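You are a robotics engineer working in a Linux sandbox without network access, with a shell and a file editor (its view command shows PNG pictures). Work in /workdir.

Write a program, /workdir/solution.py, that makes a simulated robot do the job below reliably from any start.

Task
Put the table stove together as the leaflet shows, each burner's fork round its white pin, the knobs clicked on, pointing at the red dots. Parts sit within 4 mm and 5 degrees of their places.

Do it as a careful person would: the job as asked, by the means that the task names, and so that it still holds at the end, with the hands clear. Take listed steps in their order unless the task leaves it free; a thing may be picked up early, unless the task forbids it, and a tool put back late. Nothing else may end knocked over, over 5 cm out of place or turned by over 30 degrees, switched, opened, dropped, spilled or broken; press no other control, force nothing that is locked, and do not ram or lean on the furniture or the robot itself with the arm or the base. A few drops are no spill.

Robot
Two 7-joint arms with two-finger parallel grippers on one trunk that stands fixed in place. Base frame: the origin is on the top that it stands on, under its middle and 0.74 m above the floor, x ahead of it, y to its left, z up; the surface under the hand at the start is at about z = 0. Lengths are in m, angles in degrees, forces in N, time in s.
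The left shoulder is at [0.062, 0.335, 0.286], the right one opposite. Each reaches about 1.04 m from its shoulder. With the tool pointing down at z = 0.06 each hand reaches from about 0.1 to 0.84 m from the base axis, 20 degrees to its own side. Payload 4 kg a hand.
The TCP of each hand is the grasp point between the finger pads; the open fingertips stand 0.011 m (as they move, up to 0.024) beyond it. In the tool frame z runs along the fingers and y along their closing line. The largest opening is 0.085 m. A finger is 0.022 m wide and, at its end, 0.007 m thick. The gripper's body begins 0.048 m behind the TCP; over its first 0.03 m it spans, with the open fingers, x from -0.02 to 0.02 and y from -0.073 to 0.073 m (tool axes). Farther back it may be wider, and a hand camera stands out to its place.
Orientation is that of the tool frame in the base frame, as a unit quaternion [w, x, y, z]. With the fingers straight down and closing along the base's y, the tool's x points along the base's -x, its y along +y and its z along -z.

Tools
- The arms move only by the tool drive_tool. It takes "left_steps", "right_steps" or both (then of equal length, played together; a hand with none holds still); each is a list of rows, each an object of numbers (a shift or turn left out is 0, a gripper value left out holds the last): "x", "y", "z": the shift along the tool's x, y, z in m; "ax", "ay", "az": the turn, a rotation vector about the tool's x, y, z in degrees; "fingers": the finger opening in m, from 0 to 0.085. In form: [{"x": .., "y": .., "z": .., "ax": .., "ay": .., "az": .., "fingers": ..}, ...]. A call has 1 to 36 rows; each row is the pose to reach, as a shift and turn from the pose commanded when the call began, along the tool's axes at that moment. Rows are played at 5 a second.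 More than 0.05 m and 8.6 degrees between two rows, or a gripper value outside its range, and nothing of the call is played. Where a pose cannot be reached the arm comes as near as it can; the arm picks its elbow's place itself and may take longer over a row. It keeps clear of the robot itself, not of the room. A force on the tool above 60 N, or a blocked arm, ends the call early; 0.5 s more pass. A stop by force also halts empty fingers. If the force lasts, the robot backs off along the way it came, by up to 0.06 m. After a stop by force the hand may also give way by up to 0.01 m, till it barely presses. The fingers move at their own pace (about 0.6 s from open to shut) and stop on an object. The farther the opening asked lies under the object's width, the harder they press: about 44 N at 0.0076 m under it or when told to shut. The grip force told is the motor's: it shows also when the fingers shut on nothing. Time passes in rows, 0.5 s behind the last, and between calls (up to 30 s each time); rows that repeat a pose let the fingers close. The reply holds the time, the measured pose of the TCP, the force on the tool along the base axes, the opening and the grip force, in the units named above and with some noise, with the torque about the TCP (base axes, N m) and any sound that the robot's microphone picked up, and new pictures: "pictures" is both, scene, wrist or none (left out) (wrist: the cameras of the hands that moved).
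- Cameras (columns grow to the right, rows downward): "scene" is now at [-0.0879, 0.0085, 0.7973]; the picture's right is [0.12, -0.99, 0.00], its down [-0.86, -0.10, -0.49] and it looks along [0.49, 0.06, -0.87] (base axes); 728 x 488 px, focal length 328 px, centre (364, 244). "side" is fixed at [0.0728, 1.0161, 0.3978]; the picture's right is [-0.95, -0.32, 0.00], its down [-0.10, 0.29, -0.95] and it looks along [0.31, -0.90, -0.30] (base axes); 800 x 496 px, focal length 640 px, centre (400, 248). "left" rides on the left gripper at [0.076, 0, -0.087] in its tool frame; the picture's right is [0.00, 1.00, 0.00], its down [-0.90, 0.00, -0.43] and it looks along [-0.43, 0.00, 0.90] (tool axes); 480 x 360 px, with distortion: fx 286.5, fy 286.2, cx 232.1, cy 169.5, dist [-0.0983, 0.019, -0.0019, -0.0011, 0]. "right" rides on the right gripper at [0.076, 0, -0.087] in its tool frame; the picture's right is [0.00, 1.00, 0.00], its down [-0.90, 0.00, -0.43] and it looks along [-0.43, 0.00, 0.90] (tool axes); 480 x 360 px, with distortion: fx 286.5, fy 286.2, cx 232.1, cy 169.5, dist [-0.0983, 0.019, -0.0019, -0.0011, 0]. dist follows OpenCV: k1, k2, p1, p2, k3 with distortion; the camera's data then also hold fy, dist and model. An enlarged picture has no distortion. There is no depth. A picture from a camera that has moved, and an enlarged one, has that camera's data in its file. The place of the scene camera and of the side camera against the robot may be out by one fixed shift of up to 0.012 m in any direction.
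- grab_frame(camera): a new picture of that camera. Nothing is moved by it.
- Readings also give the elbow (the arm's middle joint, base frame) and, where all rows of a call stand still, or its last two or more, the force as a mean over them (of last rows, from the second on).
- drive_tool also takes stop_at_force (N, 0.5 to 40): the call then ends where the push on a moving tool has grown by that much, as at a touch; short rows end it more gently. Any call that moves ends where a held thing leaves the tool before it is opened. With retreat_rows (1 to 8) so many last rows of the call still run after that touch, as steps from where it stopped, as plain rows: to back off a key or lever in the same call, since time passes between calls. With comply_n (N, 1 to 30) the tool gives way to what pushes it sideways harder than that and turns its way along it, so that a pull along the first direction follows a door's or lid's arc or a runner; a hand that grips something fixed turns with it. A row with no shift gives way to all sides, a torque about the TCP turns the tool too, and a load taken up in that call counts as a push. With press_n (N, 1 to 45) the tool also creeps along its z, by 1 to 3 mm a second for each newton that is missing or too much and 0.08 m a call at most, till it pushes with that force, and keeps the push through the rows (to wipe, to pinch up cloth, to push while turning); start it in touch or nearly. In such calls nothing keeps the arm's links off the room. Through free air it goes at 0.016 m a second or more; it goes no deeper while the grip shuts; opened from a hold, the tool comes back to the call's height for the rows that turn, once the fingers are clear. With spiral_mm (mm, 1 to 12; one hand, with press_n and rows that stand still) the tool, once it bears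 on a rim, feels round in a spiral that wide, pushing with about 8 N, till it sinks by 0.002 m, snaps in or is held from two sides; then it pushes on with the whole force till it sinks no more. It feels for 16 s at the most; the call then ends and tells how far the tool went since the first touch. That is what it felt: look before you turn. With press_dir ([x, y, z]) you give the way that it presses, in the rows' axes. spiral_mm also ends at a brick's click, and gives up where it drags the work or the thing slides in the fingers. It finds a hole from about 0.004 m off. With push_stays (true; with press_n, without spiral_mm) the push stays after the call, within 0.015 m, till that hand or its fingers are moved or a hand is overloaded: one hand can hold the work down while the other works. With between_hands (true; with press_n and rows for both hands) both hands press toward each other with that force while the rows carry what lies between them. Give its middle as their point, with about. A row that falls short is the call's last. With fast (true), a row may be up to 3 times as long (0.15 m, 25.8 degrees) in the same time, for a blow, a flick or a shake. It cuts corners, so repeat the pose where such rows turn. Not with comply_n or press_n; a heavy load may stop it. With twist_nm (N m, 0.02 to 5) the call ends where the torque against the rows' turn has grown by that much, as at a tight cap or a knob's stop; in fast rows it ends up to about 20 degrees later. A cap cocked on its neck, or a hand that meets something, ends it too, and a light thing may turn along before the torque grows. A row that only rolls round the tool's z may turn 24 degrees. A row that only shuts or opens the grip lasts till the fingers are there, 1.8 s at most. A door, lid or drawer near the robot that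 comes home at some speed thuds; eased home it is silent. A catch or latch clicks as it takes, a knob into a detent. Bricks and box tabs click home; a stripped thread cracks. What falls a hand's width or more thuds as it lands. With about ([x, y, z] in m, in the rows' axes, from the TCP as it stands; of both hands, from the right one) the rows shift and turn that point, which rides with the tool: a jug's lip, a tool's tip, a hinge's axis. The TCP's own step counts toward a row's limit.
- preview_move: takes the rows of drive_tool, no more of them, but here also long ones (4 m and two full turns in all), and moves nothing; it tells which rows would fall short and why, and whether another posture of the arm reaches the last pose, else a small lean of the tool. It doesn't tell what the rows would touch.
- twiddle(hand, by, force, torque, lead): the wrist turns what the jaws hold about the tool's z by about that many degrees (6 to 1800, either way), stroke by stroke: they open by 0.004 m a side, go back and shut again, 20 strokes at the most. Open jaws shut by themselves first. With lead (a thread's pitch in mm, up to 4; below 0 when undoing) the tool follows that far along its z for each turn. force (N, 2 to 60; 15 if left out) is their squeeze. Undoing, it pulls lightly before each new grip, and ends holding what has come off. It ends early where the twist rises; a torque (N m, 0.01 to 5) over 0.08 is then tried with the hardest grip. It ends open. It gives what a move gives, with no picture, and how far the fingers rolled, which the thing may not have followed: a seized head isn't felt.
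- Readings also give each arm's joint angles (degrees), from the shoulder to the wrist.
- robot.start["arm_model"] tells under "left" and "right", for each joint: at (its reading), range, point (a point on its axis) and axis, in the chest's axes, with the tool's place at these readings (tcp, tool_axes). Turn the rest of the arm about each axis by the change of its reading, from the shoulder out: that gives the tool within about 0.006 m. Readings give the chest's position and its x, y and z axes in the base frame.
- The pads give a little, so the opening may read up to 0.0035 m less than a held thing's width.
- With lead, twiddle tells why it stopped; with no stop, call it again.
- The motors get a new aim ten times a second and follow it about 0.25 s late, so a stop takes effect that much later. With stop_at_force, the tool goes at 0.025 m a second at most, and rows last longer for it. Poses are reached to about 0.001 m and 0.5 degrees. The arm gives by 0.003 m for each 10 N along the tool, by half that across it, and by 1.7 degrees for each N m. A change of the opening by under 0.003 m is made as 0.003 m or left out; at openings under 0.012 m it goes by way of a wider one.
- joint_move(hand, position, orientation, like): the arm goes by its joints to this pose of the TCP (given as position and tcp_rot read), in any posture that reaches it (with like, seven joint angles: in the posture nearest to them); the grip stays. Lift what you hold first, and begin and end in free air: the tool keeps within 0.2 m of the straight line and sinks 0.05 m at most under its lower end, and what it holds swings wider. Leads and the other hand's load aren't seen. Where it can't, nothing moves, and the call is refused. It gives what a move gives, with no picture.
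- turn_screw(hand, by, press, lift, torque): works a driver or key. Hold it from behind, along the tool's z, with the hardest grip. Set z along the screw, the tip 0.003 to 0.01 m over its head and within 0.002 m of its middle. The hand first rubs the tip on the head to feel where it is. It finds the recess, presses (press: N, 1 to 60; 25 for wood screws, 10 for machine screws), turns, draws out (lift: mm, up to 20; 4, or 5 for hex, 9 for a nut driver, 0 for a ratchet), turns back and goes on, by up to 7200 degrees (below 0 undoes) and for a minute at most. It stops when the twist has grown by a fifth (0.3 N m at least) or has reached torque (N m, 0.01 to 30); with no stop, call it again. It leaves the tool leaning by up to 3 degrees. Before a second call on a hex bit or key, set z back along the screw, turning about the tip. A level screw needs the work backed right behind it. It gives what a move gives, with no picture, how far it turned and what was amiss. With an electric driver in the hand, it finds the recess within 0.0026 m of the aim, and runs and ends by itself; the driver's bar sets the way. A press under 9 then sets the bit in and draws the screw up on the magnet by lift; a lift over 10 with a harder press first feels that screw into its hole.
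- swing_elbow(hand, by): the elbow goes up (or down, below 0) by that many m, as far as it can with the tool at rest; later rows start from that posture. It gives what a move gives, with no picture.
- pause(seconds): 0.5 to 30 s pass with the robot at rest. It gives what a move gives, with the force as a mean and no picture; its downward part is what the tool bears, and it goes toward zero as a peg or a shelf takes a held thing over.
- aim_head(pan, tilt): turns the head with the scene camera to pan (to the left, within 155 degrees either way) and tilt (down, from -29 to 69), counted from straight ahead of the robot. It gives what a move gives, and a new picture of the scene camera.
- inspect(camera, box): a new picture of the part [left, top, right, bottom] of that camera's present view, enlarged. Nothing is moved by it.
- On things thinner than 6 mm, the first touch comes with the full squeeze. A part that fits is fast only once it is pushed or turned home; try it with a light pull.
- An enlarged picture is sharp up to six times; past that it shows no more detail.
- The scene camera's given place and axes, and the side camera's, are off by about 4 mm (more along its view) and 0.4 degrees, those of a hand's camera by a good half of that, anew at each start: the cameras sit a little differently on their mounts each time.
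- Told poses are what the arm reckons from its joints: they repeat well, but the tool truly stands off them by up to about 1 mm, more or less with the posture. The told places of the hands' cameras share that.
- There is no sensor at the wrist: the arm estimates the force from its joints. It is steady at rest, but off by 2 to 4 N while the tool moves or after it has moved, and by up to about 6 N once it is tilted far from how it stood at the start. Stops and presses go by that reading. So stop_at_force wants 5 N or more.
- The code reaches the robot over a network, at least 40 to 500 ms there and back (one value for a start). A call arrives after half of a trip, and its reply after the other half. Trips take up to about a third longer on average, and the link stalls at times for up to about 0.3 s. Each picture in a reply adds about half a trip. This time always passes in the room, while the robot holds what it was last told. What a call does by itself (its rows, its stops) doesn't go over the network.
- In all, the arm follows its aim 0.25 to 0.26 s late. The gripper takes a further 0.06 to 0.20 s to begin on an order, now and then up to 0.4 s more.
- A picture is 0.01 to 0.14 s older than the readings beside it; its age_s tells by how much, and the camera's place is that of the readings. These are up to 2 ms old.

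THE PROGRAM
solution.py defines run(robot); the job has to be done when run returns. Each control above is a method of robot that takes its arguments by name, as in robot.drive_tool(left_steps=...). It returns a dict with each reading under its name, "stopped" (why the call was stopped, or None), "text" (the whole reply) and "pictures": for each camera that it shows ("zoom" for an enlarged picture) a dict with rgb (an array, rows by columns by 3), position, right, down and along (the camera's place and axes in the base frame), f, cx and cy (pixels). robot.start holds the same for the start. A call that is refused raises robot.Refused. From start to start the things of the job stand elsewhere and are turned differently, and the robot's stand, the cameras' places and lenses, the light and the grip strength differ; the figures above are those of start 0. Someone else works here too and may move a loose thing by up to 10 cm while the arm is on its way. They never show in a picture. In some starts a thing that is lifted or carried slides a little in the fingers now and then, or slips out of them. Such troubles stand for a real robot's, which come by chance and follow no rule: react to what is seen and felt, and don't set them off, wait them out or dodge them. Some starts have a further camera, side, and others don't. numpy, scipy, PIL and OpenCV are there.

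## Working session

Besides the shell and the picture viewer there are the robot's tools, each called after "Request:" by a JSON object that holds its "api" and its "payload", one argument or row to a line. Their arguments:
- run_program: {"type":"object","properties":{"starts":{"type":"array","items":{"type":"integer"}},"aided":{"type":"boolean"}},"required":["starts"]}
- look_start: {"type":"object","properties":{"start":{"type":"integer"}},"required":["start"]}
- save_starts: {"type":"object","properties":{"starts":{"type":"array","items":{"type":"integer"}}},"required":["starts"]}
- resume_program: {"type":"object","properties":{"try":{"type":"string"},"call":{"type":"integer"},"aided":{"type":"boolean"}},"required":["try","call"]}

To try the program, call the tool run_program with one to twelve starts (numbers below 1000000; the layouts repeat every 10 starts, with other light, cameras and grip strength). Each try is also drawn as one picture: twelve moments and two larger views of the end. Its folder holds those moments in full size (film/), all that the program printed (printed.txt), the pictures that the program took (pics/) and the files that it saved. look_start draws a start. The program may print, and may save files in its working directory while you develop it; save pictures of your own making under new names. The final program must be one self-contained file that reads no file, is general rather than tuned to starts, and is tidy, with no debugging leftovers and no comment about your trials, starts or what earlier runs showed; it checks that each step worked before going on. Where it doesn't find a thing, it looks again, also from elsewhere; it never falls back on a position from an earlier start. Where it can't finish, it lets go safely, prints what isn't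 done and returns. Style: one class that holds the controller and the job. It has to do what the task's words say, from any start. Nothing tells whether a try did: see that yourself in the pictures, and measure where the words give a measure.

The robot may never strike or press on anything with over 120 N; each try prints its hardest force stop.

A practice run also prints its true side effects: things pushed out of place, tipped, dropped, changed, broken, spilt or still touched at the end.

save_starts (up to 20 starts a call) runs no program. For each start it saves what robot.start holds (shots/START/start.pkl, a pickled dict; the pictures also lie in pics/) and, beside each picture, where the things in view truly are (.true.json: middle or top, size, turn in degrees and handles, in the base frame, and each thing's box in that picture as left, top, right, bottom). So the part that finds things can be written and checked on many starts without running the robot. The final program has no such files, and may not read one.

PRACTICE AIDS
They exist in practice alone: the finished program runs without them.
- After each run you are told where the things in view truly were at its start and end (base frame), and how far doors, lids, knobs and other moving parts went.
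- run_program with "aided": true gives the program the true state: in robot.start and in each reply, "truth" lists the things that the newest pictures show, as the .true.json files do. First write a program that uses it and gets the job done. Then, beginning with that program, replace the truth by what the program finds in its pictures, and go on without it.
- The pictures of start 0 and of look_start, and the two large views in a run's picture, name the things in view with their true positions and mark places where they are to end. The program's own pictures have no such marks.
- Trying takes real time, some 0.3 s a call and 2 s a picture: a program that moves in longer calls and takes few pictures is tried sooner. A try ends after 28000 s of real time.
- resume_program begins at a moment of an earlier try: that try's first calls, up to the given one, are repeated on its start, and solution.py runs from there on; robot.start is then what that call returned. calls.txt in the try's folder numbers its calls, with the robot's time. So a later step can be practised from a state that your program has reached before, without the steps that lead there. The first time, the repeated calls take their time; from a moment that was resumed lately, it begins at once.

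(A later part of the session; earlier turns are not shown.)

```bash
cd /workdir; ls; wc src/*.py; cat src/a_geo.py
```

```text
__pycache__
dev
old
pics
runs
shots
solution.py
src
start0
tmp
  421  3020 21062 src/a_geo.py
  433  3096 23917 src/b_see.py
  425  2839 24832 src/c_ctl.py
  351  1938 18303 src/d_job.py
 1630 10893 88114 total
"""Assembles the two-burner table stove in the order of its leaflet.

Lengths are millimetres, angles degrees, poses 4x4 matrices in the base frame. Every thing is a
union of upright prisms in its own frame. The same prisms give the edges that are matched in the
pictures and the obstacles that the arms keep clear of.
"""
import functools
import itertools
from types import SimpleNamespace

import cv2
import numpy as np
from scipy.spatial.transform import Rotation

X, Y, Z = 0, 1, 2
SERIALS = itertools.count()  # every thing and shape carries one, so that it equals only itself
inv = np.linalg.inv


# ---------------------------------------------------------------- poses

def turn(axis, degrees):
    """The pose(s) turned about one coordinate axis."""
    angle = np.radians(degrees)
    pose = np.tile(np.eye(4), np.shape(angle) + (1, 1))
    i, j = (axis + 1) % 3, (axis + 2) % 3
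    pose[..., i, i] = pose[..., j, j] = np.cos(angle)
    pose[..., j, i], pose[..., i, j] = np.sin(angle), -np.sin(angle)
    return pose


def shift(x=0., y=0., z=0.):
    """The pose(s) shifted along the coordinate axes."""
    offset = np.stack(np.broadcast_arrays(x, y, z), -1)
    pose = np.tile(np.eye(4), offset.shape[:-1] + (1, 1))
    pose[..., :3, 3] = offset
    return pose


def pose_of(twist):
    """The pose(s) for a shift (three numbers) and a rotation vector (three more)."""
    twist = np.asarray(twist, float)
    pose = shift(*np.moveaxis(twist[..., :3], -1, 0))
    pose[..., :3, :3] = Rotation.from_rotvec(twist[..., 3:].reshape(-1, 3), degrees=True).as_matrix().reshape(twist.shape[:-1] + (3, 3))
    return pose


def twist_of(pose):
    return np.r_[pose[:3, 3], Rotation.from_matrix(pose[:3, :3]).as_rotvec(degrees=True)]


def moved(pose, points):
    return points @ pose[..., :3, :3].swapaxes(-1, -2) + pose[..., None, :3, 3]


def length(vectors):
    return np.sqrt((vectors * vectors).sum(-1))


def unit(vectors):
    return vectors / (length(vectors)[..., None] + 1e-9)


def apart(a, b):
    """The level distance between the origins of poses."""
    return length(a[..., :2, 3] - b[..., :2, 3])


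def alike(a, b, gap, angle):
    """Whether two poses differ by less than this shift and this turn."""
    twist = twist_of(inv(a) @ b)
    return length(twist[:3]) < gap and length(twist[3:]) < angle


def tilt_of(pose):
    return np.degrees(np.arccos(np.clip(pose[..., 2, 2], -1, 1)))


def level(pose, height=0.):
    """The upright pose at this height with the same place and heading."""
    return shift(*pose[:2, 3], height) @ turn(Z, np.degrees(np.arctan2(pose[1, 0], pose[0, 0])))


def grid(*axes):
    """All combinations of the given values, as one flat array for each axis."""
    return [values.ravel() for values in np.meshgrid(*axes, indexing='ij')]


def steps(reach, pitch):
    count = int(round(reach / pitch))
    return np.arange(-count, count + 1) * float(pitch)


# ---------------------------------------------------------------- shapes

# Which edges of a prism show in pictures: none, the rims of its faces, only the outer or the inner rim,
# or its contour. The white mark and the prongs tell which way round a part lies.
UNSEEN, FACE, OUTER, INNER, BLACK, WHITE, PRONG = range(7)


def disc(radius, low, high, look=FACE, hole=0., x=0., y=0.):
    return x, y, 0., 0., radius, hole, low, high, look


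def block(x, y, half_x, half_y, low, high, look=FACE):
    return x, y, half_x, half_y, 0., 0., low, high, look


def four_ways(x, y, half_x, half_y, *rest):
    return [(x, y, half_x, half_y, *rest), (-y, x, half_y, half_x, *rest),
            (-x, -y, half_x, half_y, *rest), (y, -x, half_y, half_x, *rest)]


def outline(prism, pitch):
    """Rows of point, direction and facing (1 top, -1 bottom, 0 upright) along a prism's edges."""
    x, y, half_x, half_y, radius, hole, low, high, look = prism
    rim, pitch = [], pitch * (.6 if look >= WHITE else 1)
    if radius:
        corners = (x, y) + radius * turn(Z, np.arange(0, 360, 18))[:, :2, X]
        for r in filter(None, (radius * (look != INNER), hole * (look != OUTER))):
            count = int(np.clip(2 * np.pi * r / pitch, 12, 72))
            for a in np.arange(count) * 2 * np.pi / count:
                rim.append((x + r * np.cos(a), y + r * np.sin(a), -np.sin(a), np.cos(a)))
    else:
        corners = (x, y) + np.array([(1, 1), (-1, 1), (-1, -1), (1, -1)]) * (half_x, half_y)
        for a, b in zip(corners, np.roll(corners, -1, 0)):
            count = int(np.clip(length(b - a) / pitch, 1, 40))
            rim += [(*(a + (b - a) * (i + .5) / count), *unit(b - a)) for i in range(count)]
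    rows = [(*corner, z, 0, 0, 1, 0) for corner in corners for z in np.arange(low + pitch / 2, high, pitch)]
    for px, py, dx, dy in rim:
        rows += [(px, py, high, dx, dy, 0, 1), (px, py, low, dx, dy, 0, -1)]
    return np.array(rows, float)


def level_distance(prisms, x, y):
    """Signed distance from the prisms' cross sections; the last axis runs over the prisms."""
    x, y = x - prisms[:, 0], y - prisms[:, 1]
    a, b = abs(x) - prisms[:, 2], abs(y) - prisms[:, 3]
    outer = np.hypot(np.maximum(a, 0), np.maximum(b, 0)) + np.minimum(np.maximum(a, b), 0) - prisms[:, 4]
    return np.where(prisms[:, 5] > 0, np.maximum(outer, prisms[:, 5] - np.hypot(x, y)), outer)


def distance(prisms, points):
    """Signed distance of points from the nearest prism."""
    a = level_distance(prisms, points[..., :1], points[..., 1:2])
    b = np.maximum(prisms[:, 6] - points[..., 2:], points[..., 2:] - prisms[:, 7])
    return (np.hypot(np.maximum(a, 0), np.maximum(b, 0)) + np.minimum(np.maximum(a, b), 0)).min(-1)


def pierced(prisms, points, rays, start=-999., end=999.):
    """Whether each line, between `start` and `end` along its ray, runs through one of the prisms."""
    rays = np.where(abs(rays) < 1e-6, 1e-6, rays)[:, None]
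    points = points[:, None]
    half = prisms[:, 2:4] + prisms[:, 4:5]
    a = (np.c_[prisms[:, :2] - half, prisms[:, 6]] - points) / rays
    b = (np.c_[prisms[:, :2] + half, prisms[:, 7]] - points) / rays
    enter, leave = np.maximum(np.minimum(a, b).max(-1), start), np.minimum(np.maximum(a, b).min(-1), end)
    line, prism = np.nonzero(enter < leave)
    along = np.linspace(enter[line, prism], leave[line, prism], 9)
    spots = points[line, 0] + along[..., None] * rays[line, 0]
    inside = level_distance(prisms[prism], spots[..., 0], spots[..., 1]).min(0, initial=1) < 1e-6
    return np.bincount(line[inside], minlength=len(points)) > 0


def shape(name, prisms, pitch=3., **traits):
    """A kind of thing, with points along all its edges but for the rims on which another prism stands."""
    prisms = np.array(prisms, float)
    edges = np.vstack([np.c_[rows, np.full(len(rows), i)] for i, rows in enumerate(outline(prism, pitch) for prism in prisms)])
    beyond, aside = edges[:, :3] + edges[:, 6:7] * (0, 0, .3), np.cross(edges[:, 3:6], (0, 0, .3))
    edges = edges[np.minimum(distance(prisms, beyond + aside), distance(prisms, beyond - aside)) >= 0]
    points, owner = edges[:, :3], edges[:, 7].astype(int)
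    low, high = np.r_[points[:, :2].min(0), prisms[:, 6].min()], np.r_[points[:, :2].max(0), prisms[:, 7].max()]
    return SimpleNamespace(serial=next(SERIALS), name=name, prisms=prisms, points=points, ways=edges[:, 3:6], facing=edges[:, 6],
                           owner=owner, look=prisms[owner, 8], pitch=pitch, low=low, high=high, radius=high[0], **traits)


def thing(kind, pose):
    return SimpleNamespace(serial=next(SERIALS), kind=kind, pose=pose, station=None)


def standing(part):
    """Whether the part stands upright on the table."""
    return tilt_of(part.pose) < .1 and abs(part.pose[Z, 3]) < .1


def lies_under(part, other):
    """Whether the part would take the other one along if it were lifted."""
    if apart(part.pose, other.pose) > 220:
        return False
    path = moved(inv(other.pose) @ shift(z=np.arange(6, 90, 3)) @ part.pose, part.kind.points[::3])
    return distance(other.kind.prisms, path).min() < -1.2


def middle_of(part):
    return (part.pose @ shift(z=part.kind.high[Z] / 2))[:3, 3]


# ---------------------------------------------------------------- the stove and its parts
# plane: the height of the outline that is looked for first. fold: how many ways round it fits, 0 for any.
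# seat: its place at a station. lead: how far above the seat it is still clear of the stove's fittings.
# width, opening: the fingers on it and round it. tip: the fingertips' height on it.
# holds: where it may be gripped, as x, y and the turn of the hand.
# waist: where it may be gripped from any side, as lowest and highest z, distance from its axis and width.

STATIONS = (-92., 92.)
ACROSS = [(0, 0, 0)]
BESIDE_FORK = [(0, 0, angle + side) for side in (90, 270) for angle in (0, -15, 15, -30, 30)]


def burner(name, r):
    prongs = [block(x, r + 5.1, 1.6, 6.3, 17, 24.2, PRONG) for x in (-5.3, 5.3)]
    return shape(name, [disc(r, 24, 31, hole=r - 3.7), disc(r, 17, 24), disc(11.7, 0, 17), *prongs],
                 2., plane=31, fold=1, seat=(0, 0, 76), lead=42,
                 width=2 * r, opening=2 * r + 18, tip=18.5, holds=BESIDE_FORK, waist=(17, 31, 0, 2 * r))


def flame_ring(name, r):
    return shape(name, [disc(r, 12, 19.4, hole=r - 4.7), disc(r, 7.4, 12), disc(r - 7.5, 0, 7.4)],
                 2.5, plane=19.4, fold=0, seat=(0, 0, 100), lead=18,
                 width=2 * r, opening=2 * r + 18, tip=8.5, holds=ACROSS, waist=(7.4, 19.4, 0, 2 * r))


def cap(name, r):
    return shape(name, [disc(r, 7, 13.6), disc(r / 2, 13.6, 15.8, UNSEEN), disc(r - 9.6, 0, 7)],
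                 2.5, plane=13.6, fold=0, seat=(0, 0, 112.4), lead=14,
                 width=2 * r - .5, opening=2 * r + 18, tip=7.6, holds=ACROSS, waist=(7, 13.6, 0, 2 * r))


PAN = shape('drip pan', [disc(65, 2, 16, OUTER, 60.5), disc(60.5, 0, 2.3, INNER, 40.2)],
            plane=16, fold=0, seat=(0, 0, 70), lead=48,
            width=4.7, opening=22, tip=5.3, holds=[(0, 62.5, 0), (0, -62.5, 0)], waist=(0, 6, 52.6, 24.8))
SUPPORT = shape('pan support',
                four_ways(72, 0, 2, 72, 0, 0, 28, 40, BLACK) + four_ways(72, 72, 2.1, 2.1, 0, 0, 0, 40, BLACK)
                + four_ways(72, 0, 2, 2, 0, 0, 40, 63.5, BLACK) + four_ways(50, 0, 24, 2.1, 0, 0, 63.5, 74, BLACK),
                6., plane=34, fold=4, seat=(0, 0, 70), lead=16,
                width=4.7, opening=25, tip=62, holds=[(40, 0, 0), (-40, 0, 0)], waist=(28, 40, 72, 4.7))
KNOB_RING = shape('knob ring', [disc(23, 7.7, 9, hole=11.2), disc(24, 1.5, 7.7, UNSEEN, 11.2), disc(24, 0, 1.5, hole=12.7)],
                  2., plane=9, fold=0, seat=(0, -123, 70), lead=30,
                  width=47.2, opening=64, tip=1.5, holds=ACROSS, waist=(0, 9, 0, 48))
KNOB = shape('gas knob', [disc(17.8, 0, 8, BLACK), block(0, 0, 5.3, 17.2, 8, 27, BLACK), block(0, 9.8, 1.8, 6.9, 27, 27.1, WHITE)],
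             2., plane=5, fold=1, seat=(0, -123, 80), lead=20,
             width=11.9, opening=28, tip=10, holds=[(0, 0, 90), (0, 0, 270)], waist=(0, 8, 0, 35.6))
BURNERS = burner('large burner', 27), burner('small burner', 21)
FLAME_RINGS = flame_ring('large flame ring', 27), flame_ring('small flame ring', 21)
CAPS = cap('large burner cap', 28), cap('small burner cap', 22)
LEAFLET_ORDER = [(kind, station)
                 for pair in ((PAN, PAN), BURNERS, FLAME_RINGS, CAPS, (SUPPORT, SUPPORT), (KNOB_RING, KNOB_RING), (KNOB, KNOB))
                 for station, kind in enumerate(pair)]
PARTS = list({kind.name: kind for kind, _ in LEAFLET_ORDER}.values())


def fittings(x, pin):
    """Cups, plate, socket, pin, red dot, boss and spindle of one station."""
    cups = [disc(9.4, 70, 76, BLACK, x=x + a, y=b) for a in (-72, 72) for b in (-72, 72)]
    return cups + [disc(39.2, 70, 72, x=x), disc(17, 72, 92, UNSEEN, 12.5, x), disc(2.5, 72, 113, UNSEEN, x=x, y=pin),
                   disc(3.7, 70, 70.1, x=x, y=-92), disc(10.6, 70, 76, x=x, y=-123),
                   disc(3, 76, 95, UNSEEN, x=x, y=-123)]


STOVE = shape('stove', [block(0, -33.8, 190, 125, 0, 70, UNSEEN), block(199, -33.8, 9, 110, 0, 55, UNSEEN)]
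              + fittings(STATIONS[0], 32.5) + fittings(STATIONS[1], 26.5), 4., plane=70, fold=1)
STOVE_WITH_RINGS = shape('stove', [*STOVE.prisms, *(prism + (x, KNOB_RING.seat[Y], 0, 0, 0, 0, 70, 70, 0)
                                                    for x in STATIONS for prism in KNOB_RING.prisms)], 3., fold=1)
LEAFLET = shape('leaflet', [block(0, 152, 210, 152, -3, 0), block(0, 152, 205, 147, -150, -3, UNSEEN)], 10.)
LEAFLET_SLOPE = 61
TRUNK = shape('trunk', [disc(54, 0, 85), block(-30, 0, 108, 30, 80, 112), block(-140, 0, 85, 80, 720, 900)]
              + [block(4 - .21 * z, 0, 32, 22, z, z + 100) for z in range(110, 720, 100)], 99.)
COLUMN = shape('column', [disc(50, 0, 200), disc(62, 200, 340)], 99.)


# ---------------------------------------------------------------- the arms

HANDS = ('left', 'right')
SHOULDER = {'left': shift(60, 330, 285.7), 'right': shift(60, -330, 285.7)}
JOINT_SIGNS = {'left': np.array([-1, 1, 1, 1, 1, 1, 1]), 'right': np.array([1, 1, -1, 1, -1, 1, -1])}
UPPER_ARM, FOREARM, WRIST_TO_TOOL = 420.8, 314.3, 309.5
LOWEST = np.array([-150, -60, -1, 14, -86, -100, -163])
HIGHEST = np.array([150, 110, 1, 142.5, 86, 112, 163])
PARKED = {'left': np.array([62., -5, 0, 100, 0, 85, 0]), 'right': np.array([-62., -5, 0, 100, 0, 85, 0])}
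LINKS = [shape('upper arm', [disc(55, -UPPER_ARM, 50)], 99.), shape('forearm', [disc(50, -FOREARM, 50)], 99.),
         shape('hand', [disc(50, -WRIST_TO_TOOL, 0), block(30, 0, 75, 75, -150, 25)], 99.)]
FINGERS_DOWN = turn(Y, 180)
WIDE_OPEN = 85.


def links(hand, joints):
    """The poses of elbow, wrist and tool."""
    q = np.moveaxis(joints, -1, 0)
    elbow = SHOULDER[hand] @ turn(Z, q[0]) @ turn(Y, q[1]) @ turn(Z, q[2]) @ shift(z=UPPER_ARM)
    wrist = elbow @ turn(Y, q[3]) @ shift(z=FOREARM)
    return elbow, wrist, wrist @ turn(Z, q[4]) @ turn(Y, q[5]) @ turn(Z, q[6] + 180) @ shift(z=WRIST_TO_TOOL)


def joints_for(hand, tool):
    """The joint angles for tool poses, with the elbow straight above the line from shoulder to wrist."""
    wrist = (inv(SHOULDER[hand]) @ tool @ shift(z=-WRIST_TO_TOOL))[..., :3, 3]
    span = length(wrist)
    bend = np.arccos(np.clip((span ** 2 - UPPER_ARM ** 2 - FOREARM ** 2) / (2 * UPPER_ARM * FOREARM), -1, 1))
    slope = np.arccos(wrist[..., 2] / span) - np.arctan2(FOREARM * np.sin(bend), UPPER_ARM + FOREARM * np.cos(bend))
    swing = np.arctan2(wrist[..., 1], wrist[..., 0])
    rest = turn(Y, -np.degrees(slope + bend)) @ turn(Z, -np.degrees(swing)) @ tool @ turn(Z, 180)
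    side = np.where(rest[..., 0, 2] < 0, -1, 1)  # the wrist bends back rather than roll the forearm past a quarter turn
    return np.degrees(np.stack([swing, slope, 0 * swing, bend, np.arctan2(side * rest[..., 1, 2], side * rest[..., 0, 2]),
                                side * np.arccos(np.clip(rest[..., 2, 2], -1, 1)),
                                np.arctan2(side * rest[..., 2, 1], -side * rest[..., 2, 0])], -1))


def strain(joints):
    """A cost that grows toward the joints' limits and a straight wrist, and is infinite past them."""
    room = np.minimum(joints - LOWEST, HIGHEST - joints)
    room[..., 5] = np.minimum(room[..., 5], abs(joints[..., 5]) - 4)
    cost = (np.clip(1 - room[..., 3:] / (5, 45, 8, 25), 0, 1) ** 2).sum(-1) + np.clip(1 - joints[..., 3] / 35, 0, 1)
    return np.where(room.min(-1) < 0, np.inf, cost + .3 * (joints[..., 6] / 160) ** 2 + .7 * (joints[..., 5] < 0))


def way_length(a, b):
    """About how far the arm's parts go between two postures."""
    return length(np.subtract(a, b) * (6, 6, 3, 4, 2, 3, .8))


def raised(hand, joints):
    """Postures with the tool higher up: lifted straight, also drawn in, or swung up from the shoulder."""
    tool = links(hand, joints)[2]
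    wrist = (inv(SHOULDER[hand]) @ tool @ shift(z=-WRIST_TO_TOOL))[:3, 3]
    rise, limit = grid((40., 90, 150, 230), (720., 420))
    limit = np.minimum(limit, np.sqrt(np.maximum(715 ** 2 - (wrist[Z] + rise) ** 2, 1)))
    pull = np.minimum(limit / length(wrist[:2]) - 1, 0)
    lifted = joints_for(hand, shift(wrist[X] * pull, wrist[Y] * pull, rise) @ tool)
    swung = np.clip(joints - np.outer((15, 35), np.eye(7)[1]), LOWEST, HIGHEST)
    postures = np.unique(np.vstack([lifted, swung]).round(1), axis=0)
    return postures[np.isfinite(strain(postures))]


def even_steps(hand, start, goal):
    """Postures from start to goal, so close together that the tool neither bulges out nor sags much between them."""
    for count in range(1, 10):
        path = links(hand, np.linspace(start, goal, 2 * count + 1))[2][:, :3, 3]
        before, halfway, after = path[:-1:2], path[1::2], path[2::2]
        if length(halfway - (before + after) / 2).max() < 120 and (np.minimum(before, after) - halfway)[:, Z].max() < 25:
            break
    return np.linspace(start, goal, count + 1)[1:]


def fingertip(opening):
    """How far the fingertips stand beyond the tool point; they swing on parallel links."""
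    return 10.6 + 57.15 * (np.sqrt(1 - ((opening / 2 - 5) / 57.15) ** 2) - .7547)


def finger_sections(opening, side):
    """Rows of balls (x, y, z, radius) in the tool frame, from a finger's tip back to its knuckle."""
    tip = fingertip(opening)
    rows = [[(x, side * (opening / 2 + r), tip - back, r) for x in xs]
            for back, r, xs in ((3.5, 3.5, (-7.5, 0, 7.5)), (11, 3.8, (-7.2, 0, 7.2)), (21, 5.5, (-5.5, 5.5)),
                                (33, 8, (-4, 4)), (47, 13, (0,)))]
    return [np.array(row) for row in rows + [[(0, side * (42 + opening / 7), -63, 20)]]]


def hand_balls(opening):
    body = [(0, 0, -72, 26), (0, 0, -105, 42), (0, 0, -150, 45), (0, 0, -200, 47), (0, 0, -255, 48),
            (76, -22, -100, 26), (76, 22, -100, 26), (45, 0, -125, 32)]
    return np.vstack(finger_sections(opening, 1) + finger_sections(opening, -1) + [body])


def clearance(hand, joints, balls, obstacles):
    """For each posture and each obstacle, the gap to the arm and to the balls that ride on the tool."""
    elbow, wrist, tool = links(hand, joints)
    limb = np.array([(0, 0, -back) for back in (0, 80, 160, 240)], float)
    centres = np.concatenate([moved(elbow, limb[:3]), moved(wrist, limb), moved(tool, balls[:, :3])], -2)
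    radii = np.broadcast_to(np.r_[[52.] * 7, balls[:, 3]], centres.shape[:-1])
    gaps = np.empty(joints.shape[:-1] + (len(obstacles),))
    for i, obstacle in enumerate(obstacles):
        kind, local = obstacle.kind, moved(inv(obstacle.pose), centres)
        gap = np.maximum(kind.low - local, local - kind.high).max(-1) - radii
        near = gap < 30
        gap[near] = distance(kind.prisms, local[near]) - radii[near]
        gaps[..., i] = gap.min(-1)
    return gaps


LEANS = np.array([0, 8, -8, 16, -16, 23, -23, 30, -30])
HOVER = shift(z=-100)
TABLE_LEAD = 80  # no loose part is taller
SPARE = 30  # a carried part is first measured this much higher than it must be
RELAY_COST, RIGHTING_COST = 2., 5.
STEEPEST = 66  # let go at no steeper a slant, a part falls onto its base
MOST_ATTEMPTS = 12


def grips_for(kind):
    """Tool poses in the part's frame and what each costs. The hand leans about its closing line only."""
    hold, lean = grid(np.arange(len(kind.holds)), LEANS)
    x, y, angle = np.array(kind.holds, float)[hold].T
    corner = -6 * np.clip(lean / 15, -1, 1)
    height = kind.tip + (11 - abs(corner)) * abs(np.sin(np.radians(lean)))
    grips = (shift(x, y, height) @ turn(Z, angle) @ FINGERS_DOWN @ turn(Y, lean)
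             @ shift(-corner, 0, -fingertip(kind.width)))
    cost = abs(lean) / 30 + ((lean - 3) / 22) ** 2 + (((angle + 45) % 90 - 45) / 35) ** 2
    return grips, cost + 1.2 * (kind in BURNERS) * (grips[:, 1, 0] < 0)  # the camera should see the fork


def righting_grips(kind, pose):
    """Grips across the waist of a part that lies tipped over; those cost most that leave it the steepest when set down."""
    low, high, off_axis, width = kind.waist
    angle, side, lean, aside, depth, height = grid(
        np.arange(0, 360, 90 if kind is SUPPORT else 12), np.unique([-off_axis, off_axis]), np.arange(-180, 180, 8),
        (-7, 0, 7), (4.5, 9), np.unique([low + 2.5, (low + high) / 2, high - 2.5]))
    grips = turn(Z, angle) @ shift(0, side, height) @ FINGERS_DOWN @ turn(Y, lean) @ shift(aside, 0, depth - fingertip(width))
    left_over = np.maximum(np.maximum(lean - 76, -46 - lean), 0)
    cost = (left_over / 10 + 4 * (left_over > STEEPEST) + (lean / 60) ** 2
            + abs(aside) / 14 + (9 - depth) / 9 + abs(height - (low + high) / 2) / 8)
    tools = pose @ grips
    able = (tools[:, 2, 2] < -.2) & (abs(tools[:, 2, 1]) < .55)
    balls = hand_balls(width + 2)
    able[able] = (distance(kind.prisms, moved(grips[able], balls[:, :3])) - balls[:, 3]).min(1) > 0
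    return grips[able], cost[able] + 2 * tools[able, 2, 1] ** 2


def same_ways(kind):
    """The turns that leave a part as it is."""
    return turn(Z, np.arange(0, 360, 360 / kind.fold if kind.fold else 15))
```

```bash
cd /workdir; cat src/b_see.py
```

```text
# ---------------------------------------------------------------- pictures

FAINTEST_EDGE = .045  # change of colour for each pixel, as a share of the brightness
ARM_PLAY = .5  # how far a hand may truly stand off its told place


def slopes(rgb):
    """The colour gradients, a weight that evens out brightness, and the edges' doubled directions."""
    smooth = cv2.GaussianBlur(rgb, (0, 0), .8)
    gx, gy = (cv2.Sobel(smooth, -1, *order, scale=1 / 8) for order in ((1, 0), (0, 1)))
    weight = 1 / (cv2.GaussianBlur(rgb.mean(2), (0, 0), 2) + 30)
    xx, yy, xy = (gx * gx).sum(2), (gy * gy).sum(2), (gx * gy).sum(2)
    field = np.dstack([yy - xx, -2 * xy]) / (xx + yy + (1.5 * FAINTEST_EDGE / weight) ** 2)[..., None]
    return gx, gy, weight, field


def view_of(picture, mount):
    """A picture prepared for matching. `mount` is the correction of its camera's given place."""
    pose = shift(*1000 * np.asarray(picture['position']))
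    pose[:3, :3] = Rotation.from_matrix(np.transpose([picture[axis] for axis in ('right', 'down', 'along')])).as_matrix()
    rgb = picture['rgb'].astype(np.float32)
    gx, gy, weight, field = slopes(rgb)
    free = np.zeros(rgb.shape[:2], np.uint8)
    free[3:-3, 3:-3] = 1
    return SimpleNamespace(pose=pose @ mount, f=picture['f'], centre=np.array([picture['cx'], picture['cy']]) - .5,
                           rgb=rgb, gx=gx, gy=gy, weight=weight, field=field, free=free, outlined=False)


def seen_from(view, pose):
    return SimpleNamespace(**{**vars(view), 'pose': pose})


def pixels(view, points):
    local = moved(inv(view.pose), points)
    return local[..., :2] / np.maximum(local[..., 2:], 1) * view.f + view.centre


def pixel_size(view, points):
    return np.maximum(moved(inv(view.pose), points)[..., 2], 1) / view.f


def lookup(image, spots):
    """The pixels nearest to the spots; the picture's border stands for all that lies outside."""
    rows, columns = image.shape[:2]
    return image[np.clip(spots[..., 1] + .5, 0, rows - 1).astype(int), np.clip(spots[..., 0] + .5, 0, columns - 1).astype(int)]


def blank_out(view, balls):
    """Marks as hidden what lies behind the hull of these balls (x, y, z, radius)."""
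    circle = turn(Z, np.arange(0, 360, 30))[:, :2, 0]
    radii = balls[:, 3] / pixel_size(view, balls[:, :3]) + 3
    rim = pixels(view, balls[:, :3])[:, None] + radii[:, None, None] * circle
    cv2.fillConvexPoly(view.free, cv2.convexHull(np.clip(rim, -9999, 9999).reshape(-1, 2).astype(np.int32)), 0)


def in_sight(view, points, others):
    """Which points lie in the picture with neither the fingers nor one of the other things before them."""
    seen = lookup(view.free, pixels(view, points)) > 0
    for other in others:
        local = moved(inv(other.pose), np.vstack([points[seen], view.pose[:3, 3]]))
        rays = local[-1] - local[:-1]
        seen[seen] = ~pierced(other.kind.prisms, local[:-1], unit(rays), 1.5, length(rays)[:, None])
    return seen


def own_edges(kind, eye, outlined):
    """The edge points that show from a point of the kind's frame, by number, and which side of each is the brighter.

    These are the rims of the faces turned that way and the contour of what is black, or of the whole if `outlined`.
    """
    rays = unit(eye - kind.points)
    rim = (kind.look != UNSEEN) & (kind.look != BLACK) & (kind.facing != 0) & (kind.facing * rays[:, Z] > -.25)
    index = np.flatnonzero((rim | (kind.look == BLACK) | outlined) & (abs((kind.ways * rays).sum(1)) < .93))
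    index = index[~pierced(kind.prisms, kind.points[index], rays[index], 1.5)]
    points, rays, look = kind.points[index], rays[index], kind.look[index]
    side = unit(np.cross(kind.ways[index], rays))
    solid = kind.prisms[(kind.prisms[:, 8] == BLACK) | outlined]
    contour = pierced(solid, points - .4 * side, rays) * 1. - pierced(solid, points + .4 * side, rays)
    keep = rim[index] | (contour != 0)
    return index[keep], np.select([look == BLACK, look == WHITE], [contour, -1.], 0)[keep]


def visible_edges(view, kind, pose, others=()):
    """The edge points that should show in the view, in the kind's frame; the telling ones give away its way round."""
    index, brighter = own_edges(kind, (inv(pose) @ view.pose)[:3, 3], view.outlined or tilt_of(pose) > 20)
    seen = in_sight(view, moved(pose, kind.points[index]), others)
    index = index[seen]
    pixel = float(np.median(pixel_size(view, moved(pose, kind.points[index] if len(index) else kind.points))))
    return SimpleNamespace(points=kind.points[index], ways=kind.ways[index], brighter=brighter[seen],
                           telling=kind.look[index] >= WHITE, pixel=pixel)


def projected(view, poses, edges):
    spots = pixels(view, moved(poses, edges.points))
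    return spots, unit(pixels(view, moved(poses, edges.points + .5 * edges.ways)) - spots)


def doubled(ways):
    return np.stack([ways[..., 0] ** 2 - ways[..., 1] ** 2, 2 * ways[..., 0] * ways[..., 1]], -1)


def agreement(view, edges, poses, blur):
    """For each pose, how well each edge point lies on an edge of the picture that runs the same way."""
    spots, ways = projected(view, poses, edges)
    field = cv2.GaussianBlur(view.field, (0, 0), blur) if blur > .5 else view.field
    return (lookup(field, spots) * doubled(ways)).sum(-1) * lookup(view.free, spots)


def nearest_edges(view, pose, edges, reach):
    """Looks across each edge point for the picture's edge. Returns its pixel, the normal and whether it is there."""
    spots, ways = projected(view, pose, edges)
    normals = ways[:, ::-1] * (-1, 1)
    offsets = steps(reach + 1, .5)
    probe = (spots[:, None] + offsets[:, None] * normals[:, None]).astype(np.float32)
    gx, gy = (cv2.remap(image, probe, None, cv2.INTER_CUBIC) for image in (view.gx, view.gy))
    across, along = (gx * axis[:, None, :1] + gy * axis[:, None, 1:] for axis in (normals, ways))
    size = length(across)
    strength = (size - length(along)) * lookup(view.weight, probe)
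    peak = (size >= np.roll(size, 1, 1)) & (size > np.roll(size, -1, 1)) & (strength > FAINTEST_EDGE)
    peak[:, [0, -1]] = False
    strength *= np.where(across.sum(2) * edges.brighter[:, None] < 0, .4, 1)
    merit = np.where(peak, np.sqrt(abs(strength)) * np.exp(-(offsets / reach) ** 2), 0)
    best, row = np.clip(merit.argmax(1), 1, len(offsets) - 2), np.arange(len(spots))
    before, at, after = (size[row, best + i] for i in (-1, 0, 1))
    offset = offsets[best] + .25 * np.clip((before - after) / (before - 2 * at + after - 1e-6), -1, 1)
    return spots + offset[:, None] * normals, normals, peak.any(1)


def adjust(views, kind, place, spread, reaches, others=()):
    """Fits a kind's edges to the views by robust least squares.

    `place(x)` gives the thing's pose and a correction of the camera's mount for the unknowns x, whose
    likely sizes are `spread`. `reaches` tell how far to look for edges in each round. Of several views
    each may also shift a little by itself. Returns the pose, the mount and the views as corrected.
    """
    count = len(spread)
    spread = np.r_[spread, np.full(3 * len(views), ARM_PLAY * (len(views) > 1))]
    changes = np.diag(spread)[spread > 0]

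    def state(x):
        pose, mount = place(x[:count])
        return pose, mount, [seen_from(view, view.pose @ mount @ play)
                             for view, play in zip(views, shift(*x[count:].reshape(-1, 3).T))]

    def misses(x, matches):
        pose, _, corrected = state(x)
        return np.concatenate([((pixels(corrected[i], moved(pose, points)) - spots) * normals).sum(1)
                               for i, points, spots, normals, _ in matches])

    weights = np.zeros(len(changes))
    for reach in reaches:
        x, matches = weights @ changes, []
        pose, _, corrected = state(x)
        for i, view in enumerate(corrected):
            edges = visible_edges(view, kind, pose, others)
            if len(edges.points):
                span = max(reach / edges.pixel, 1.5)
                spots, normals, there = nearest_edges(view, pose, edges, span)
                matches.append((i, edges.points[there], spots[there], normals[there], span))
        if not matches:
            break
        scale = np.concatenate([np.full(len(points), span / 3) for _, points, _, _, span in matches])
        miss = misses(x, matches)
        slope = np.transpose([(misses(x + .01 * change, matches) - miss) / .01 for change in changes])
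        step = np.zeros(len(weights))
        for _ in range(6):
            weighted = slope.T * (.3 / (scale ** 2 + (miss + slope @ step) ** 2))
            step = -np.linalg.solve(weighted @ slope + np.eye(len(step)), weighted @ miss + weights)
        weights += step
    return state(weights @ changes)


def sighting(views, kind, pose, others=()):
    """A thing at this pose, with the share of its visible edges that the pictures bear out."""
    found, hits, telling = thing(kind, pose), [], []
    for view in views:
        edges = visible_edges(view, kind, pose, others)
        found.pixel, slack = edges.pixel, max(.55 / edges.pixel, 1.)
        if len(edges.points) > 8:
            spots, _, there = nearest_edges(view, pose, edges, slack)
            there &= length(spots - pixels(view, moved(pose, edges.points))) < slack
            hits, telling = hits + list(there), telling + list(there[edges.telling])
    found.count, found.share, found.marked = len(hits), np.mean(hits or [0]), np.mean(telling) if len(telling) > 6 else 0.
    found.shown = max((in_sight(view, moved(pose, kind.points[::5]), others).mean() for view in views), default=0)
    found.evidence = found.count * kind.pitch * (found.share - .45)
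    return found


def refined(views, kind, pose, spread, reaches, others=(), pivot=None):
    """The sighting after a fit. The spread is meant along the axes of `pivot`, or else those of the base."""
    pivot = shift(*pose[:3, 3]) if pivot is None else pivot
    fitted, _, views = adjust(views, kind, lambda x: (pivot @ pose_of(x) @ inv(pivot) @ pose, np.eye(4)), spread, reaches, others)
    return sighting(views, kind, fitted, others)


def best_of(view, kind, pose, poses, pitch, others=()):
    """Of the poses near a pose, the one that suits the picture best, and how well."""
    edges = visible_edges(view, kind, pose, others)
    if not len(edges.points):
        return 0., pose
    scores = (agreement(view, edges, poses, .4 * pitch / edges.pixel) - .4).sum(-1)
    return scores.max(), poses[scores.argmax()]


def settle(view, kind, pose, reach, turns=(0,), others=()):
    """Finds a resting thing that lies within `reach` of a pose and is turned about its axis by one of `turns`."""
    pitch = max(reach / 4, 1.)
    shifts = shift(*grid(steps(reach, pitch), steps(reach, pitch)))
    tries = [best_of(view, kind, turned, shifts @ turned, pitch, others) for turned in pose @ turn(Z, turns)]
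    pose = max(tries, key=lambda attempt: attempt[0])[1]
    return refined([view], kind, pose, (4, 4, 0, 0, 0, 5 * bool(kind.fold or tilt_of(pose))), (pitch + 1, 1.5, 1, .7), others)


def plan_view(view, image, area, height, pitch):
    """The image as seen from above on the plane at `height`, over area = (x0, y0, x1, y1)."""
    to_camera = inv(view.pose) @ shift(area[0], area[1], height)
    lens = np.array([[view.f, 0, view.centre[0]], [0, view.f, view.centre[1]], [0, 0, 1]])
    size = tuple(int((area[i + 2] - area[i]) / pitch) + 1 for i in (0, 1))
    return cv2.warpPerspective(image, lens @ to_camera[:3, [0, 1, 3]] * (pitch, pitch, 1), size,
                               flags=cv2.INTER_LINEAR | cv2.WARP_INVERSE_MAP)


def candidates(view, kind, area, height, count):
    """Poses in the area at which the kind's main outline may lie, best first."""
    size = kind.high[0] - kind.low[0]
    pitch, z = (4. if size > 140 else 1.5), height + kind.plane
    area = np.add(area, np.multiply((-1, -1, 1, 1), size / 2))
    pixel = float(np.median(pixel_size(view, np.array([[*area[:2], z], [*area[2:], z]]))))
    rgb = cv2.GaussianBlur(view.rgb, (0, 0), np.clip(.4 * pitch / pixel, .3, 4))
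    field = slopes(plan_view(view, rgb, area, z, pitch))[3] * plan_view(view, view.free, area, z, pitch)[..., None]
    low, high = kind.prisms[kind.owner, 6:8].T
    cut = (low <= kind.plane) & (kind.plane <= high) & (kind.facing > 0)
    half = int(length(kind.points[:, :2]).max() / pitch) + 2
    angles = np.arange(0, 360 / kind.fold, 330 / size ** .8) if size > 140 else [0]
    scores = []
    for angle in angles:
        spots = np.round(moved(turn(Z, angle), kind.points[cut])[:, :2] / pitch).astype(int) + half
        kernel = np.zeros((2 * half + 1, 2 * half + 1, 2), np.float32)
        np.add.at(kernel, (spots[:, 1], spots[:, 0]), doubled(moved(turn(Z, angle), kind.ways[cut])) / cut.sum())
        scores.append(sum(cv2.filter2D(field[..., i], -1, kernel[..., i], borderType=cv2.BORDER_CONSTANT) for i in (0, 1)))
    score, which = np.max(scores, 0), np.argmax(scores, 0)
    poses = []
    while len(poses) < count and score.max() > .1:
        row, column = np.unravel_index(score.argmax(), score.shape)
        poses.append(shift(area[0] + column * pitch, area[1] + row * pitch, height) @ turn(Z, angles[which[row, column]]))
        cv2.circle(score, (int(column), int(row)), int(max(14, size / 8) / pitch), 0, -1)
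    return poses


def greenness(rgb):
    red, green, blue = np.moveaxis(np.log(rgb + 8), -1, 0)
    return np.minimum(green - (red + blue) / 2, 2 * (green - red))


def colour_fits(view, kind, pose):
    """Whether some of the part has its kind's colour; glare may whiten the rest."""
    points = np.transpose(grid(*np.linspace(kind.low, kind.high, 17).T))
    spots = pixels(view, moved(pose, points[distance(kind.prisms, points) < -1]))
    colours = lookup(view.rgb, spots)[lookup(view.free, spots) > 0]
    if len(colours) < 5:
        return kind.radius > 60
    yellowness = np.percentile((colours[:, 0] - colours[:, 2]) / (colours[:, 0] + colours[:, 2] + 20), 85)
    if kind in FLAME_RINGS:
        return yellowness > .14
    dark = np.percentile(colours.mean(1), 20) < .7 * np.median(view.rgb[::8, ::8])
    return (yellowness < .3 or kind is KNOB_RING) and np.percentile(greenness(colours), 25) < .22 and (dark or kind not in (*CAPS, KNOB, SUPPORT))


def recognise(view, kind, pose, reach, others=()):
    """The part of this kind that rests about there, turned any way, or None."""
    if kind is SUPPORT:
        found = settle(view, kind, pose, reach + 6, steps(9, 3), others)
    elif kind is KNOB and tilt_of(pose) < 10:
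        found = settle(view, kind, pose, reach + 4, np.arange(0, 360, 12), others)
    else:
        found = settle(view, kind, pose, reach, (0,), others)
    if kind in BURNERS and found.share > .4:
        turned = settle(view, kind, found.pose, 0, np.arange(0, 360, 2), others)
        found = turned if turned.marked > .5 else found
    return found if found.share > .55 and found.shown > .45 else None


def parts_in(view, kinds, area, others):
    """The parts that stand on the table within the area; where two readings overlap the stronger counts."""
    found = []
    for kind in kinds:
        for pose in candidates(view, kind, area, 0, 7):
            if in_sight(view, moved(pose, kind.points[::9]), others).mean() > .4:
                part = recognise(view, kind, pose, 7, others)
                if part and part.share > .62 and (kind.fold != 1 or part.marked > .5) and colour_fits(view, kind, part.pose):
                    found.append(part)
    kept = []
    for part in sorted(found, key=lambda part: -part.evidence):
        if not any(overlap(part, other) for other in kept):
            kept.append(part)
    return kept


def overlap(a, b):
    return apart(a.pose, b.pose) < .75 * (a.kind.radius + b.kind.radius) and abs(a.pose[2, 3] - b.pose[2, 3]) < 30


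def unexplained(view, others):
    """The view with the edges of known things blanked out."""
    free = view.free.copy()
    for other in others:
        if other.kind.pitch < 20:
            points, ways = moved(other.pose, other.kind.points), other.kind.ways @ other.pose[:3, :3].T
            seen = in_sight(view, points, others) & (other.kind.facing != 0)
            ends = pixels(view, points[seen, None] + ways[seen, None] * np.array([[-.8], [.8]]) * other.kind.pitch)
            width = np.clip(2.5 / np.median(pixel_size(view, points)), 2, 9)
            cv2.polylines(free, ends.round().astype(np.int32), False, 0, int(width))
    return SimpleNamespace(**{**vars(view), 'free': free, 'field': view.field * free[..., None], 'outlined': True})


def resting_places(views, kind, centre, reach, bearers):
    """Points within reach at which the middle of a fallen part may be: just over one of the bearers, and among edges."""
    pitch = kind.radius / 4.5
    places = np.transpose(grid(centre[X] + steps(reach, pitch), centre[Y] + steps(reach, pitch), np.arange(4, 185, pitch)))
    gap = np.full(len(places), np.inf)
    for bearer in bearers:
        local = moved(inv(bearer.pose), places)
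        near = np.maximum(bearer.kind.low - local, local - bearer.kind.high).max(1) < kind.radius + 8
        gap[near] = np.minimum(gap[near], distance(bearer.kind.prisms, local[near]))
    places = places[(gap > -1) & (gap < min(kind.radius + 8, 50)) & (length(places[:, :2] - centre[:2]) < reach)]
    votes = 0
    for view in views:
        size = int(2.2 * kind.radius / pixel_size(view, centre[None])[0])
        votes += lookup(cv2.blur(length(view.field), (size, size)) * size, pixels(view, places)) > 3.5
    return places[votes >= 2]


def aspects(kind, count):
    """For every direction of view, by slope and bearing: some of the edge points that show, and how many do."""
    eyes = (turn(Z, np.arange(0, 360, 15)) @ turn(Y, np.arange(0, 181, 12))[:, None])[..., :3, Z]
    shown = [own_edges(kind, 300 * eye, True)[0] for eye in eyes.reshape(-1, 3)]
    shown = [index[kind.look[index] < WHITE] for index in shown]
    samples = [index[np.linspace(0, len(index) - 1, count).astype(int)] for index in shown]
    return np.reshape(samples, eyes.shape[:2] + (count,)), np.reshape([len(index) for index in shown], eyes.shape[:2])


def likeness(view, kind, poses, samples, counts, blur):
    """How well the edges that would show at each pose suit the picture, give or take `blur`."""
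    blur = max(blur / np.median(pixel_size(view, poses[:, :3, 3])), .3)
    field = cv2.GaussianBlur(view.field, (0, 0), blur)
    field /= np.hypot(length(field), .4 / np.hypot(1, .85 * blur))[..., None]
    scores = []
    for some in np.array_split(poses, len(poses) // 20000 + 1):
        x, y, z = unit((view.pose[:3, 3] - some[:, None, :3, 3]) @ some[:, :3, :3])[:, 0].T
        aspect = np.rint(np.degrees(np.arccos(z)) / 12).astype(int), np.rint(np.degrees(np.arctan2(y, x)) / 15).astype(int)
        spots, ways = projected(view, some, SimpleNamespace(points=kind.points[samples[aspect]], ways=kind.ways[samples[aspect]]))
        fits = ((lookup(field, spots) * doubled(ways)).sum(-1) - .3) * lookup(view.free, spots)
        scores.append(fits.mean(1) * np.sqrt(counts[aspect]))
    return np.concatenate(scores)


def likely_poses(views, kind, places):
    """Tries the part at the places in all manner of attitudes, and breeds ever finer changes of the best."""
    chance = np.random.default_rng(0)
    middle = shift(z=np.mean(kind.waist[:2]))
    samples, counts = aspects(kind, 120)
    poses = shift(*places[chance.integers(len(places), size=np.clip(60 * len(places), 4000 * int(kind.radius), 500000))].T)
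    attitudes = chance.normal(size=(len(poses), 4))
    attitudes[::2 if kind.radius > 60 else 6, :2] *= .25  # a good share of the tries is nearly level
    poses[:, :3, :3] = Rotation.from_quat(attitudes).as_matrix()
    for fineness, skip, kept, brood in ((7, 5, 3000, 30), (10, 3, 700, 70), (16, 2, 150, 150), (26, 1, 60, 200), (40, 1, 8, 1)):
        blur = kind.radius / fineness
        scores = sum(likeness(view, kind, poses @ inv(middle), samples[..., ::skip], counts, blur) for view in views)
        poses = poses[np.argsort(-scores)]
        niches = np.c_[poses[:, :3, 3] / kind.radius * 2.5, poses[:, :3, Z] * 1.5].round()
        best = poses[np.sort(np.unique(niches, axis=0, return_index=True)[1])[:kept]]
        twists = chance.normal(size=(brood, len(best), 6)) * np.repeat((.8 * blur, 70 / fineness), 3)
        twists[0] = 0
        poses = (best @ pose_of(twists)).reshape(-1, 4, 4)
    return np.concatenate([best, best @ turn(Y, 180)]) @ inv(middle)


def fallen_part(views, kind, centre, reach, others, table):
    """The best reading of a part that lies any way up within reach of a point, or None."""
    if len(views) < 2:
        return None
    views = [unexplained(view, others) for view in views]
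    bearers = [table] + [other for other in others if other.kind is STOVE or other.kind in PARTS]
    places = resting_places(views, kind, centre, reach, bearers)
    found = []
    for pose in likely_poses(views, kind, places) if len(places) else ():
        part = refined(views, kind, pose, (3, 3, 3, 6, 6, 6), (4, 2.5, 1.5, 1), others)
        if kind.fold == 1 and part.share > .35:
            turned = part.pose @ turn(Z, np.arange(0, 360, 180 if kind is KNOB else 3))
            pose = max(turned, key=lambda pose: sum(best_of(view, kind, pose, pose[None], 1.5)[0] for view in views))
            part = refined(views, kind, pose, (3, 3, 3, 6, 6, 6), (1.5, 1, .7), others)
        points = moved(part.pose, kind.points)
        gap = abs(min(distance(bearer.kind.prisms, moved(inv(bearer.pose), points)).min() for bearer in bearers))
        part.merit = part.count * (part.share - .3) * (1 - np.clip(gap / 10 - .15, 0, .3))
        if gap < 7 and part.share > .45 and part.count * kind.pitch > 6 * kind.radius * len(views) and sum(
                colour_fits(view, kind, part.pose) for view in views) >= len(views) / 2:
            found.append(part)
    part = max(found, key=lambda part: part.merit, default=None)
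    if part and tilt_of(part.pose) < 7 and part.pose[Z, 3] < 3.5:
        return refined(views, kind, level(part.pose), (2, 2, 0, 0, 0, 2 * bool(kind.fold)), (1.5, 1), others)
    return part


def find_table(views):
    """The green top, with x pointing away from the robot, or None."""
    area, pitch, green = (-400, -1300, 1150, 1300), 5, 0
    for view in views:
        green |= (plan_view(view, greenness(cv2.GaussianBlur(view.rgb, (0, 0), 1)), area, 0, pitch) > .1).astype(np.uint8)
    _, labels, stats, _ = cv2.connectedComponentsWithStats(cv2.morphologyEx(green, cv2.MORPH_OPEN, np.ones((9, 9))))
    large = np.flatnonzero(stats[1:, cv2.CC_STAT_AREA] > (150 / pitch) ** 2) + 1
    if not len(large):
        return None
    spots = np.argwhere(np.isin(labels, large))[:, ::-1] * pitch + area[:2]
    centre, size, angle = cv2.minAreaRect(spots.astype(np.float32))
    quarters = round(angle / 90)
    half = np.roll(size, quarters) / 2
    return thing(shape('table', [block(0, 0, *half, -50, 0)], 999., half=half), shift(*centre) @ turn(Z, angle - 90 * quarters))


def find_leaflet(view, table, others):
    """The leaflet's board, which stands on the table and faces the robot."""
    upright = turn(Z, -90) @ turn(X, LEAFLET_SLOPE)
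    x, y = grid(steps(table.kind.half[0] - 150, 8), steps(table.kind.half[1] - 200, 8))
    rim = np.flatnonzero((LEAFLET.owner == 0) & (LEAFLET.facing > 0))[::2]
    edges = SimpleNamespace(points=LEAFLET.points[rim], ways=LEAFLET.ways[rim])
    tries = []
    for angle in steps(12, 3):
        feet = table.pose @ shift(x, y) @ turn(Z, angle)
        scores = agreement(view, edges, feet @ upright, 1.2).mean(-1)
        tries.append((scores.max(), feet[scores.argmax()]))
    foot = max(tries, key=lambda attempt: attempt[0])[1]
    return refined([view], LEAFLET, foot @ upright, (9, 9, 4, 0, 2, 2), (10, 6, 4), others, foot)
```

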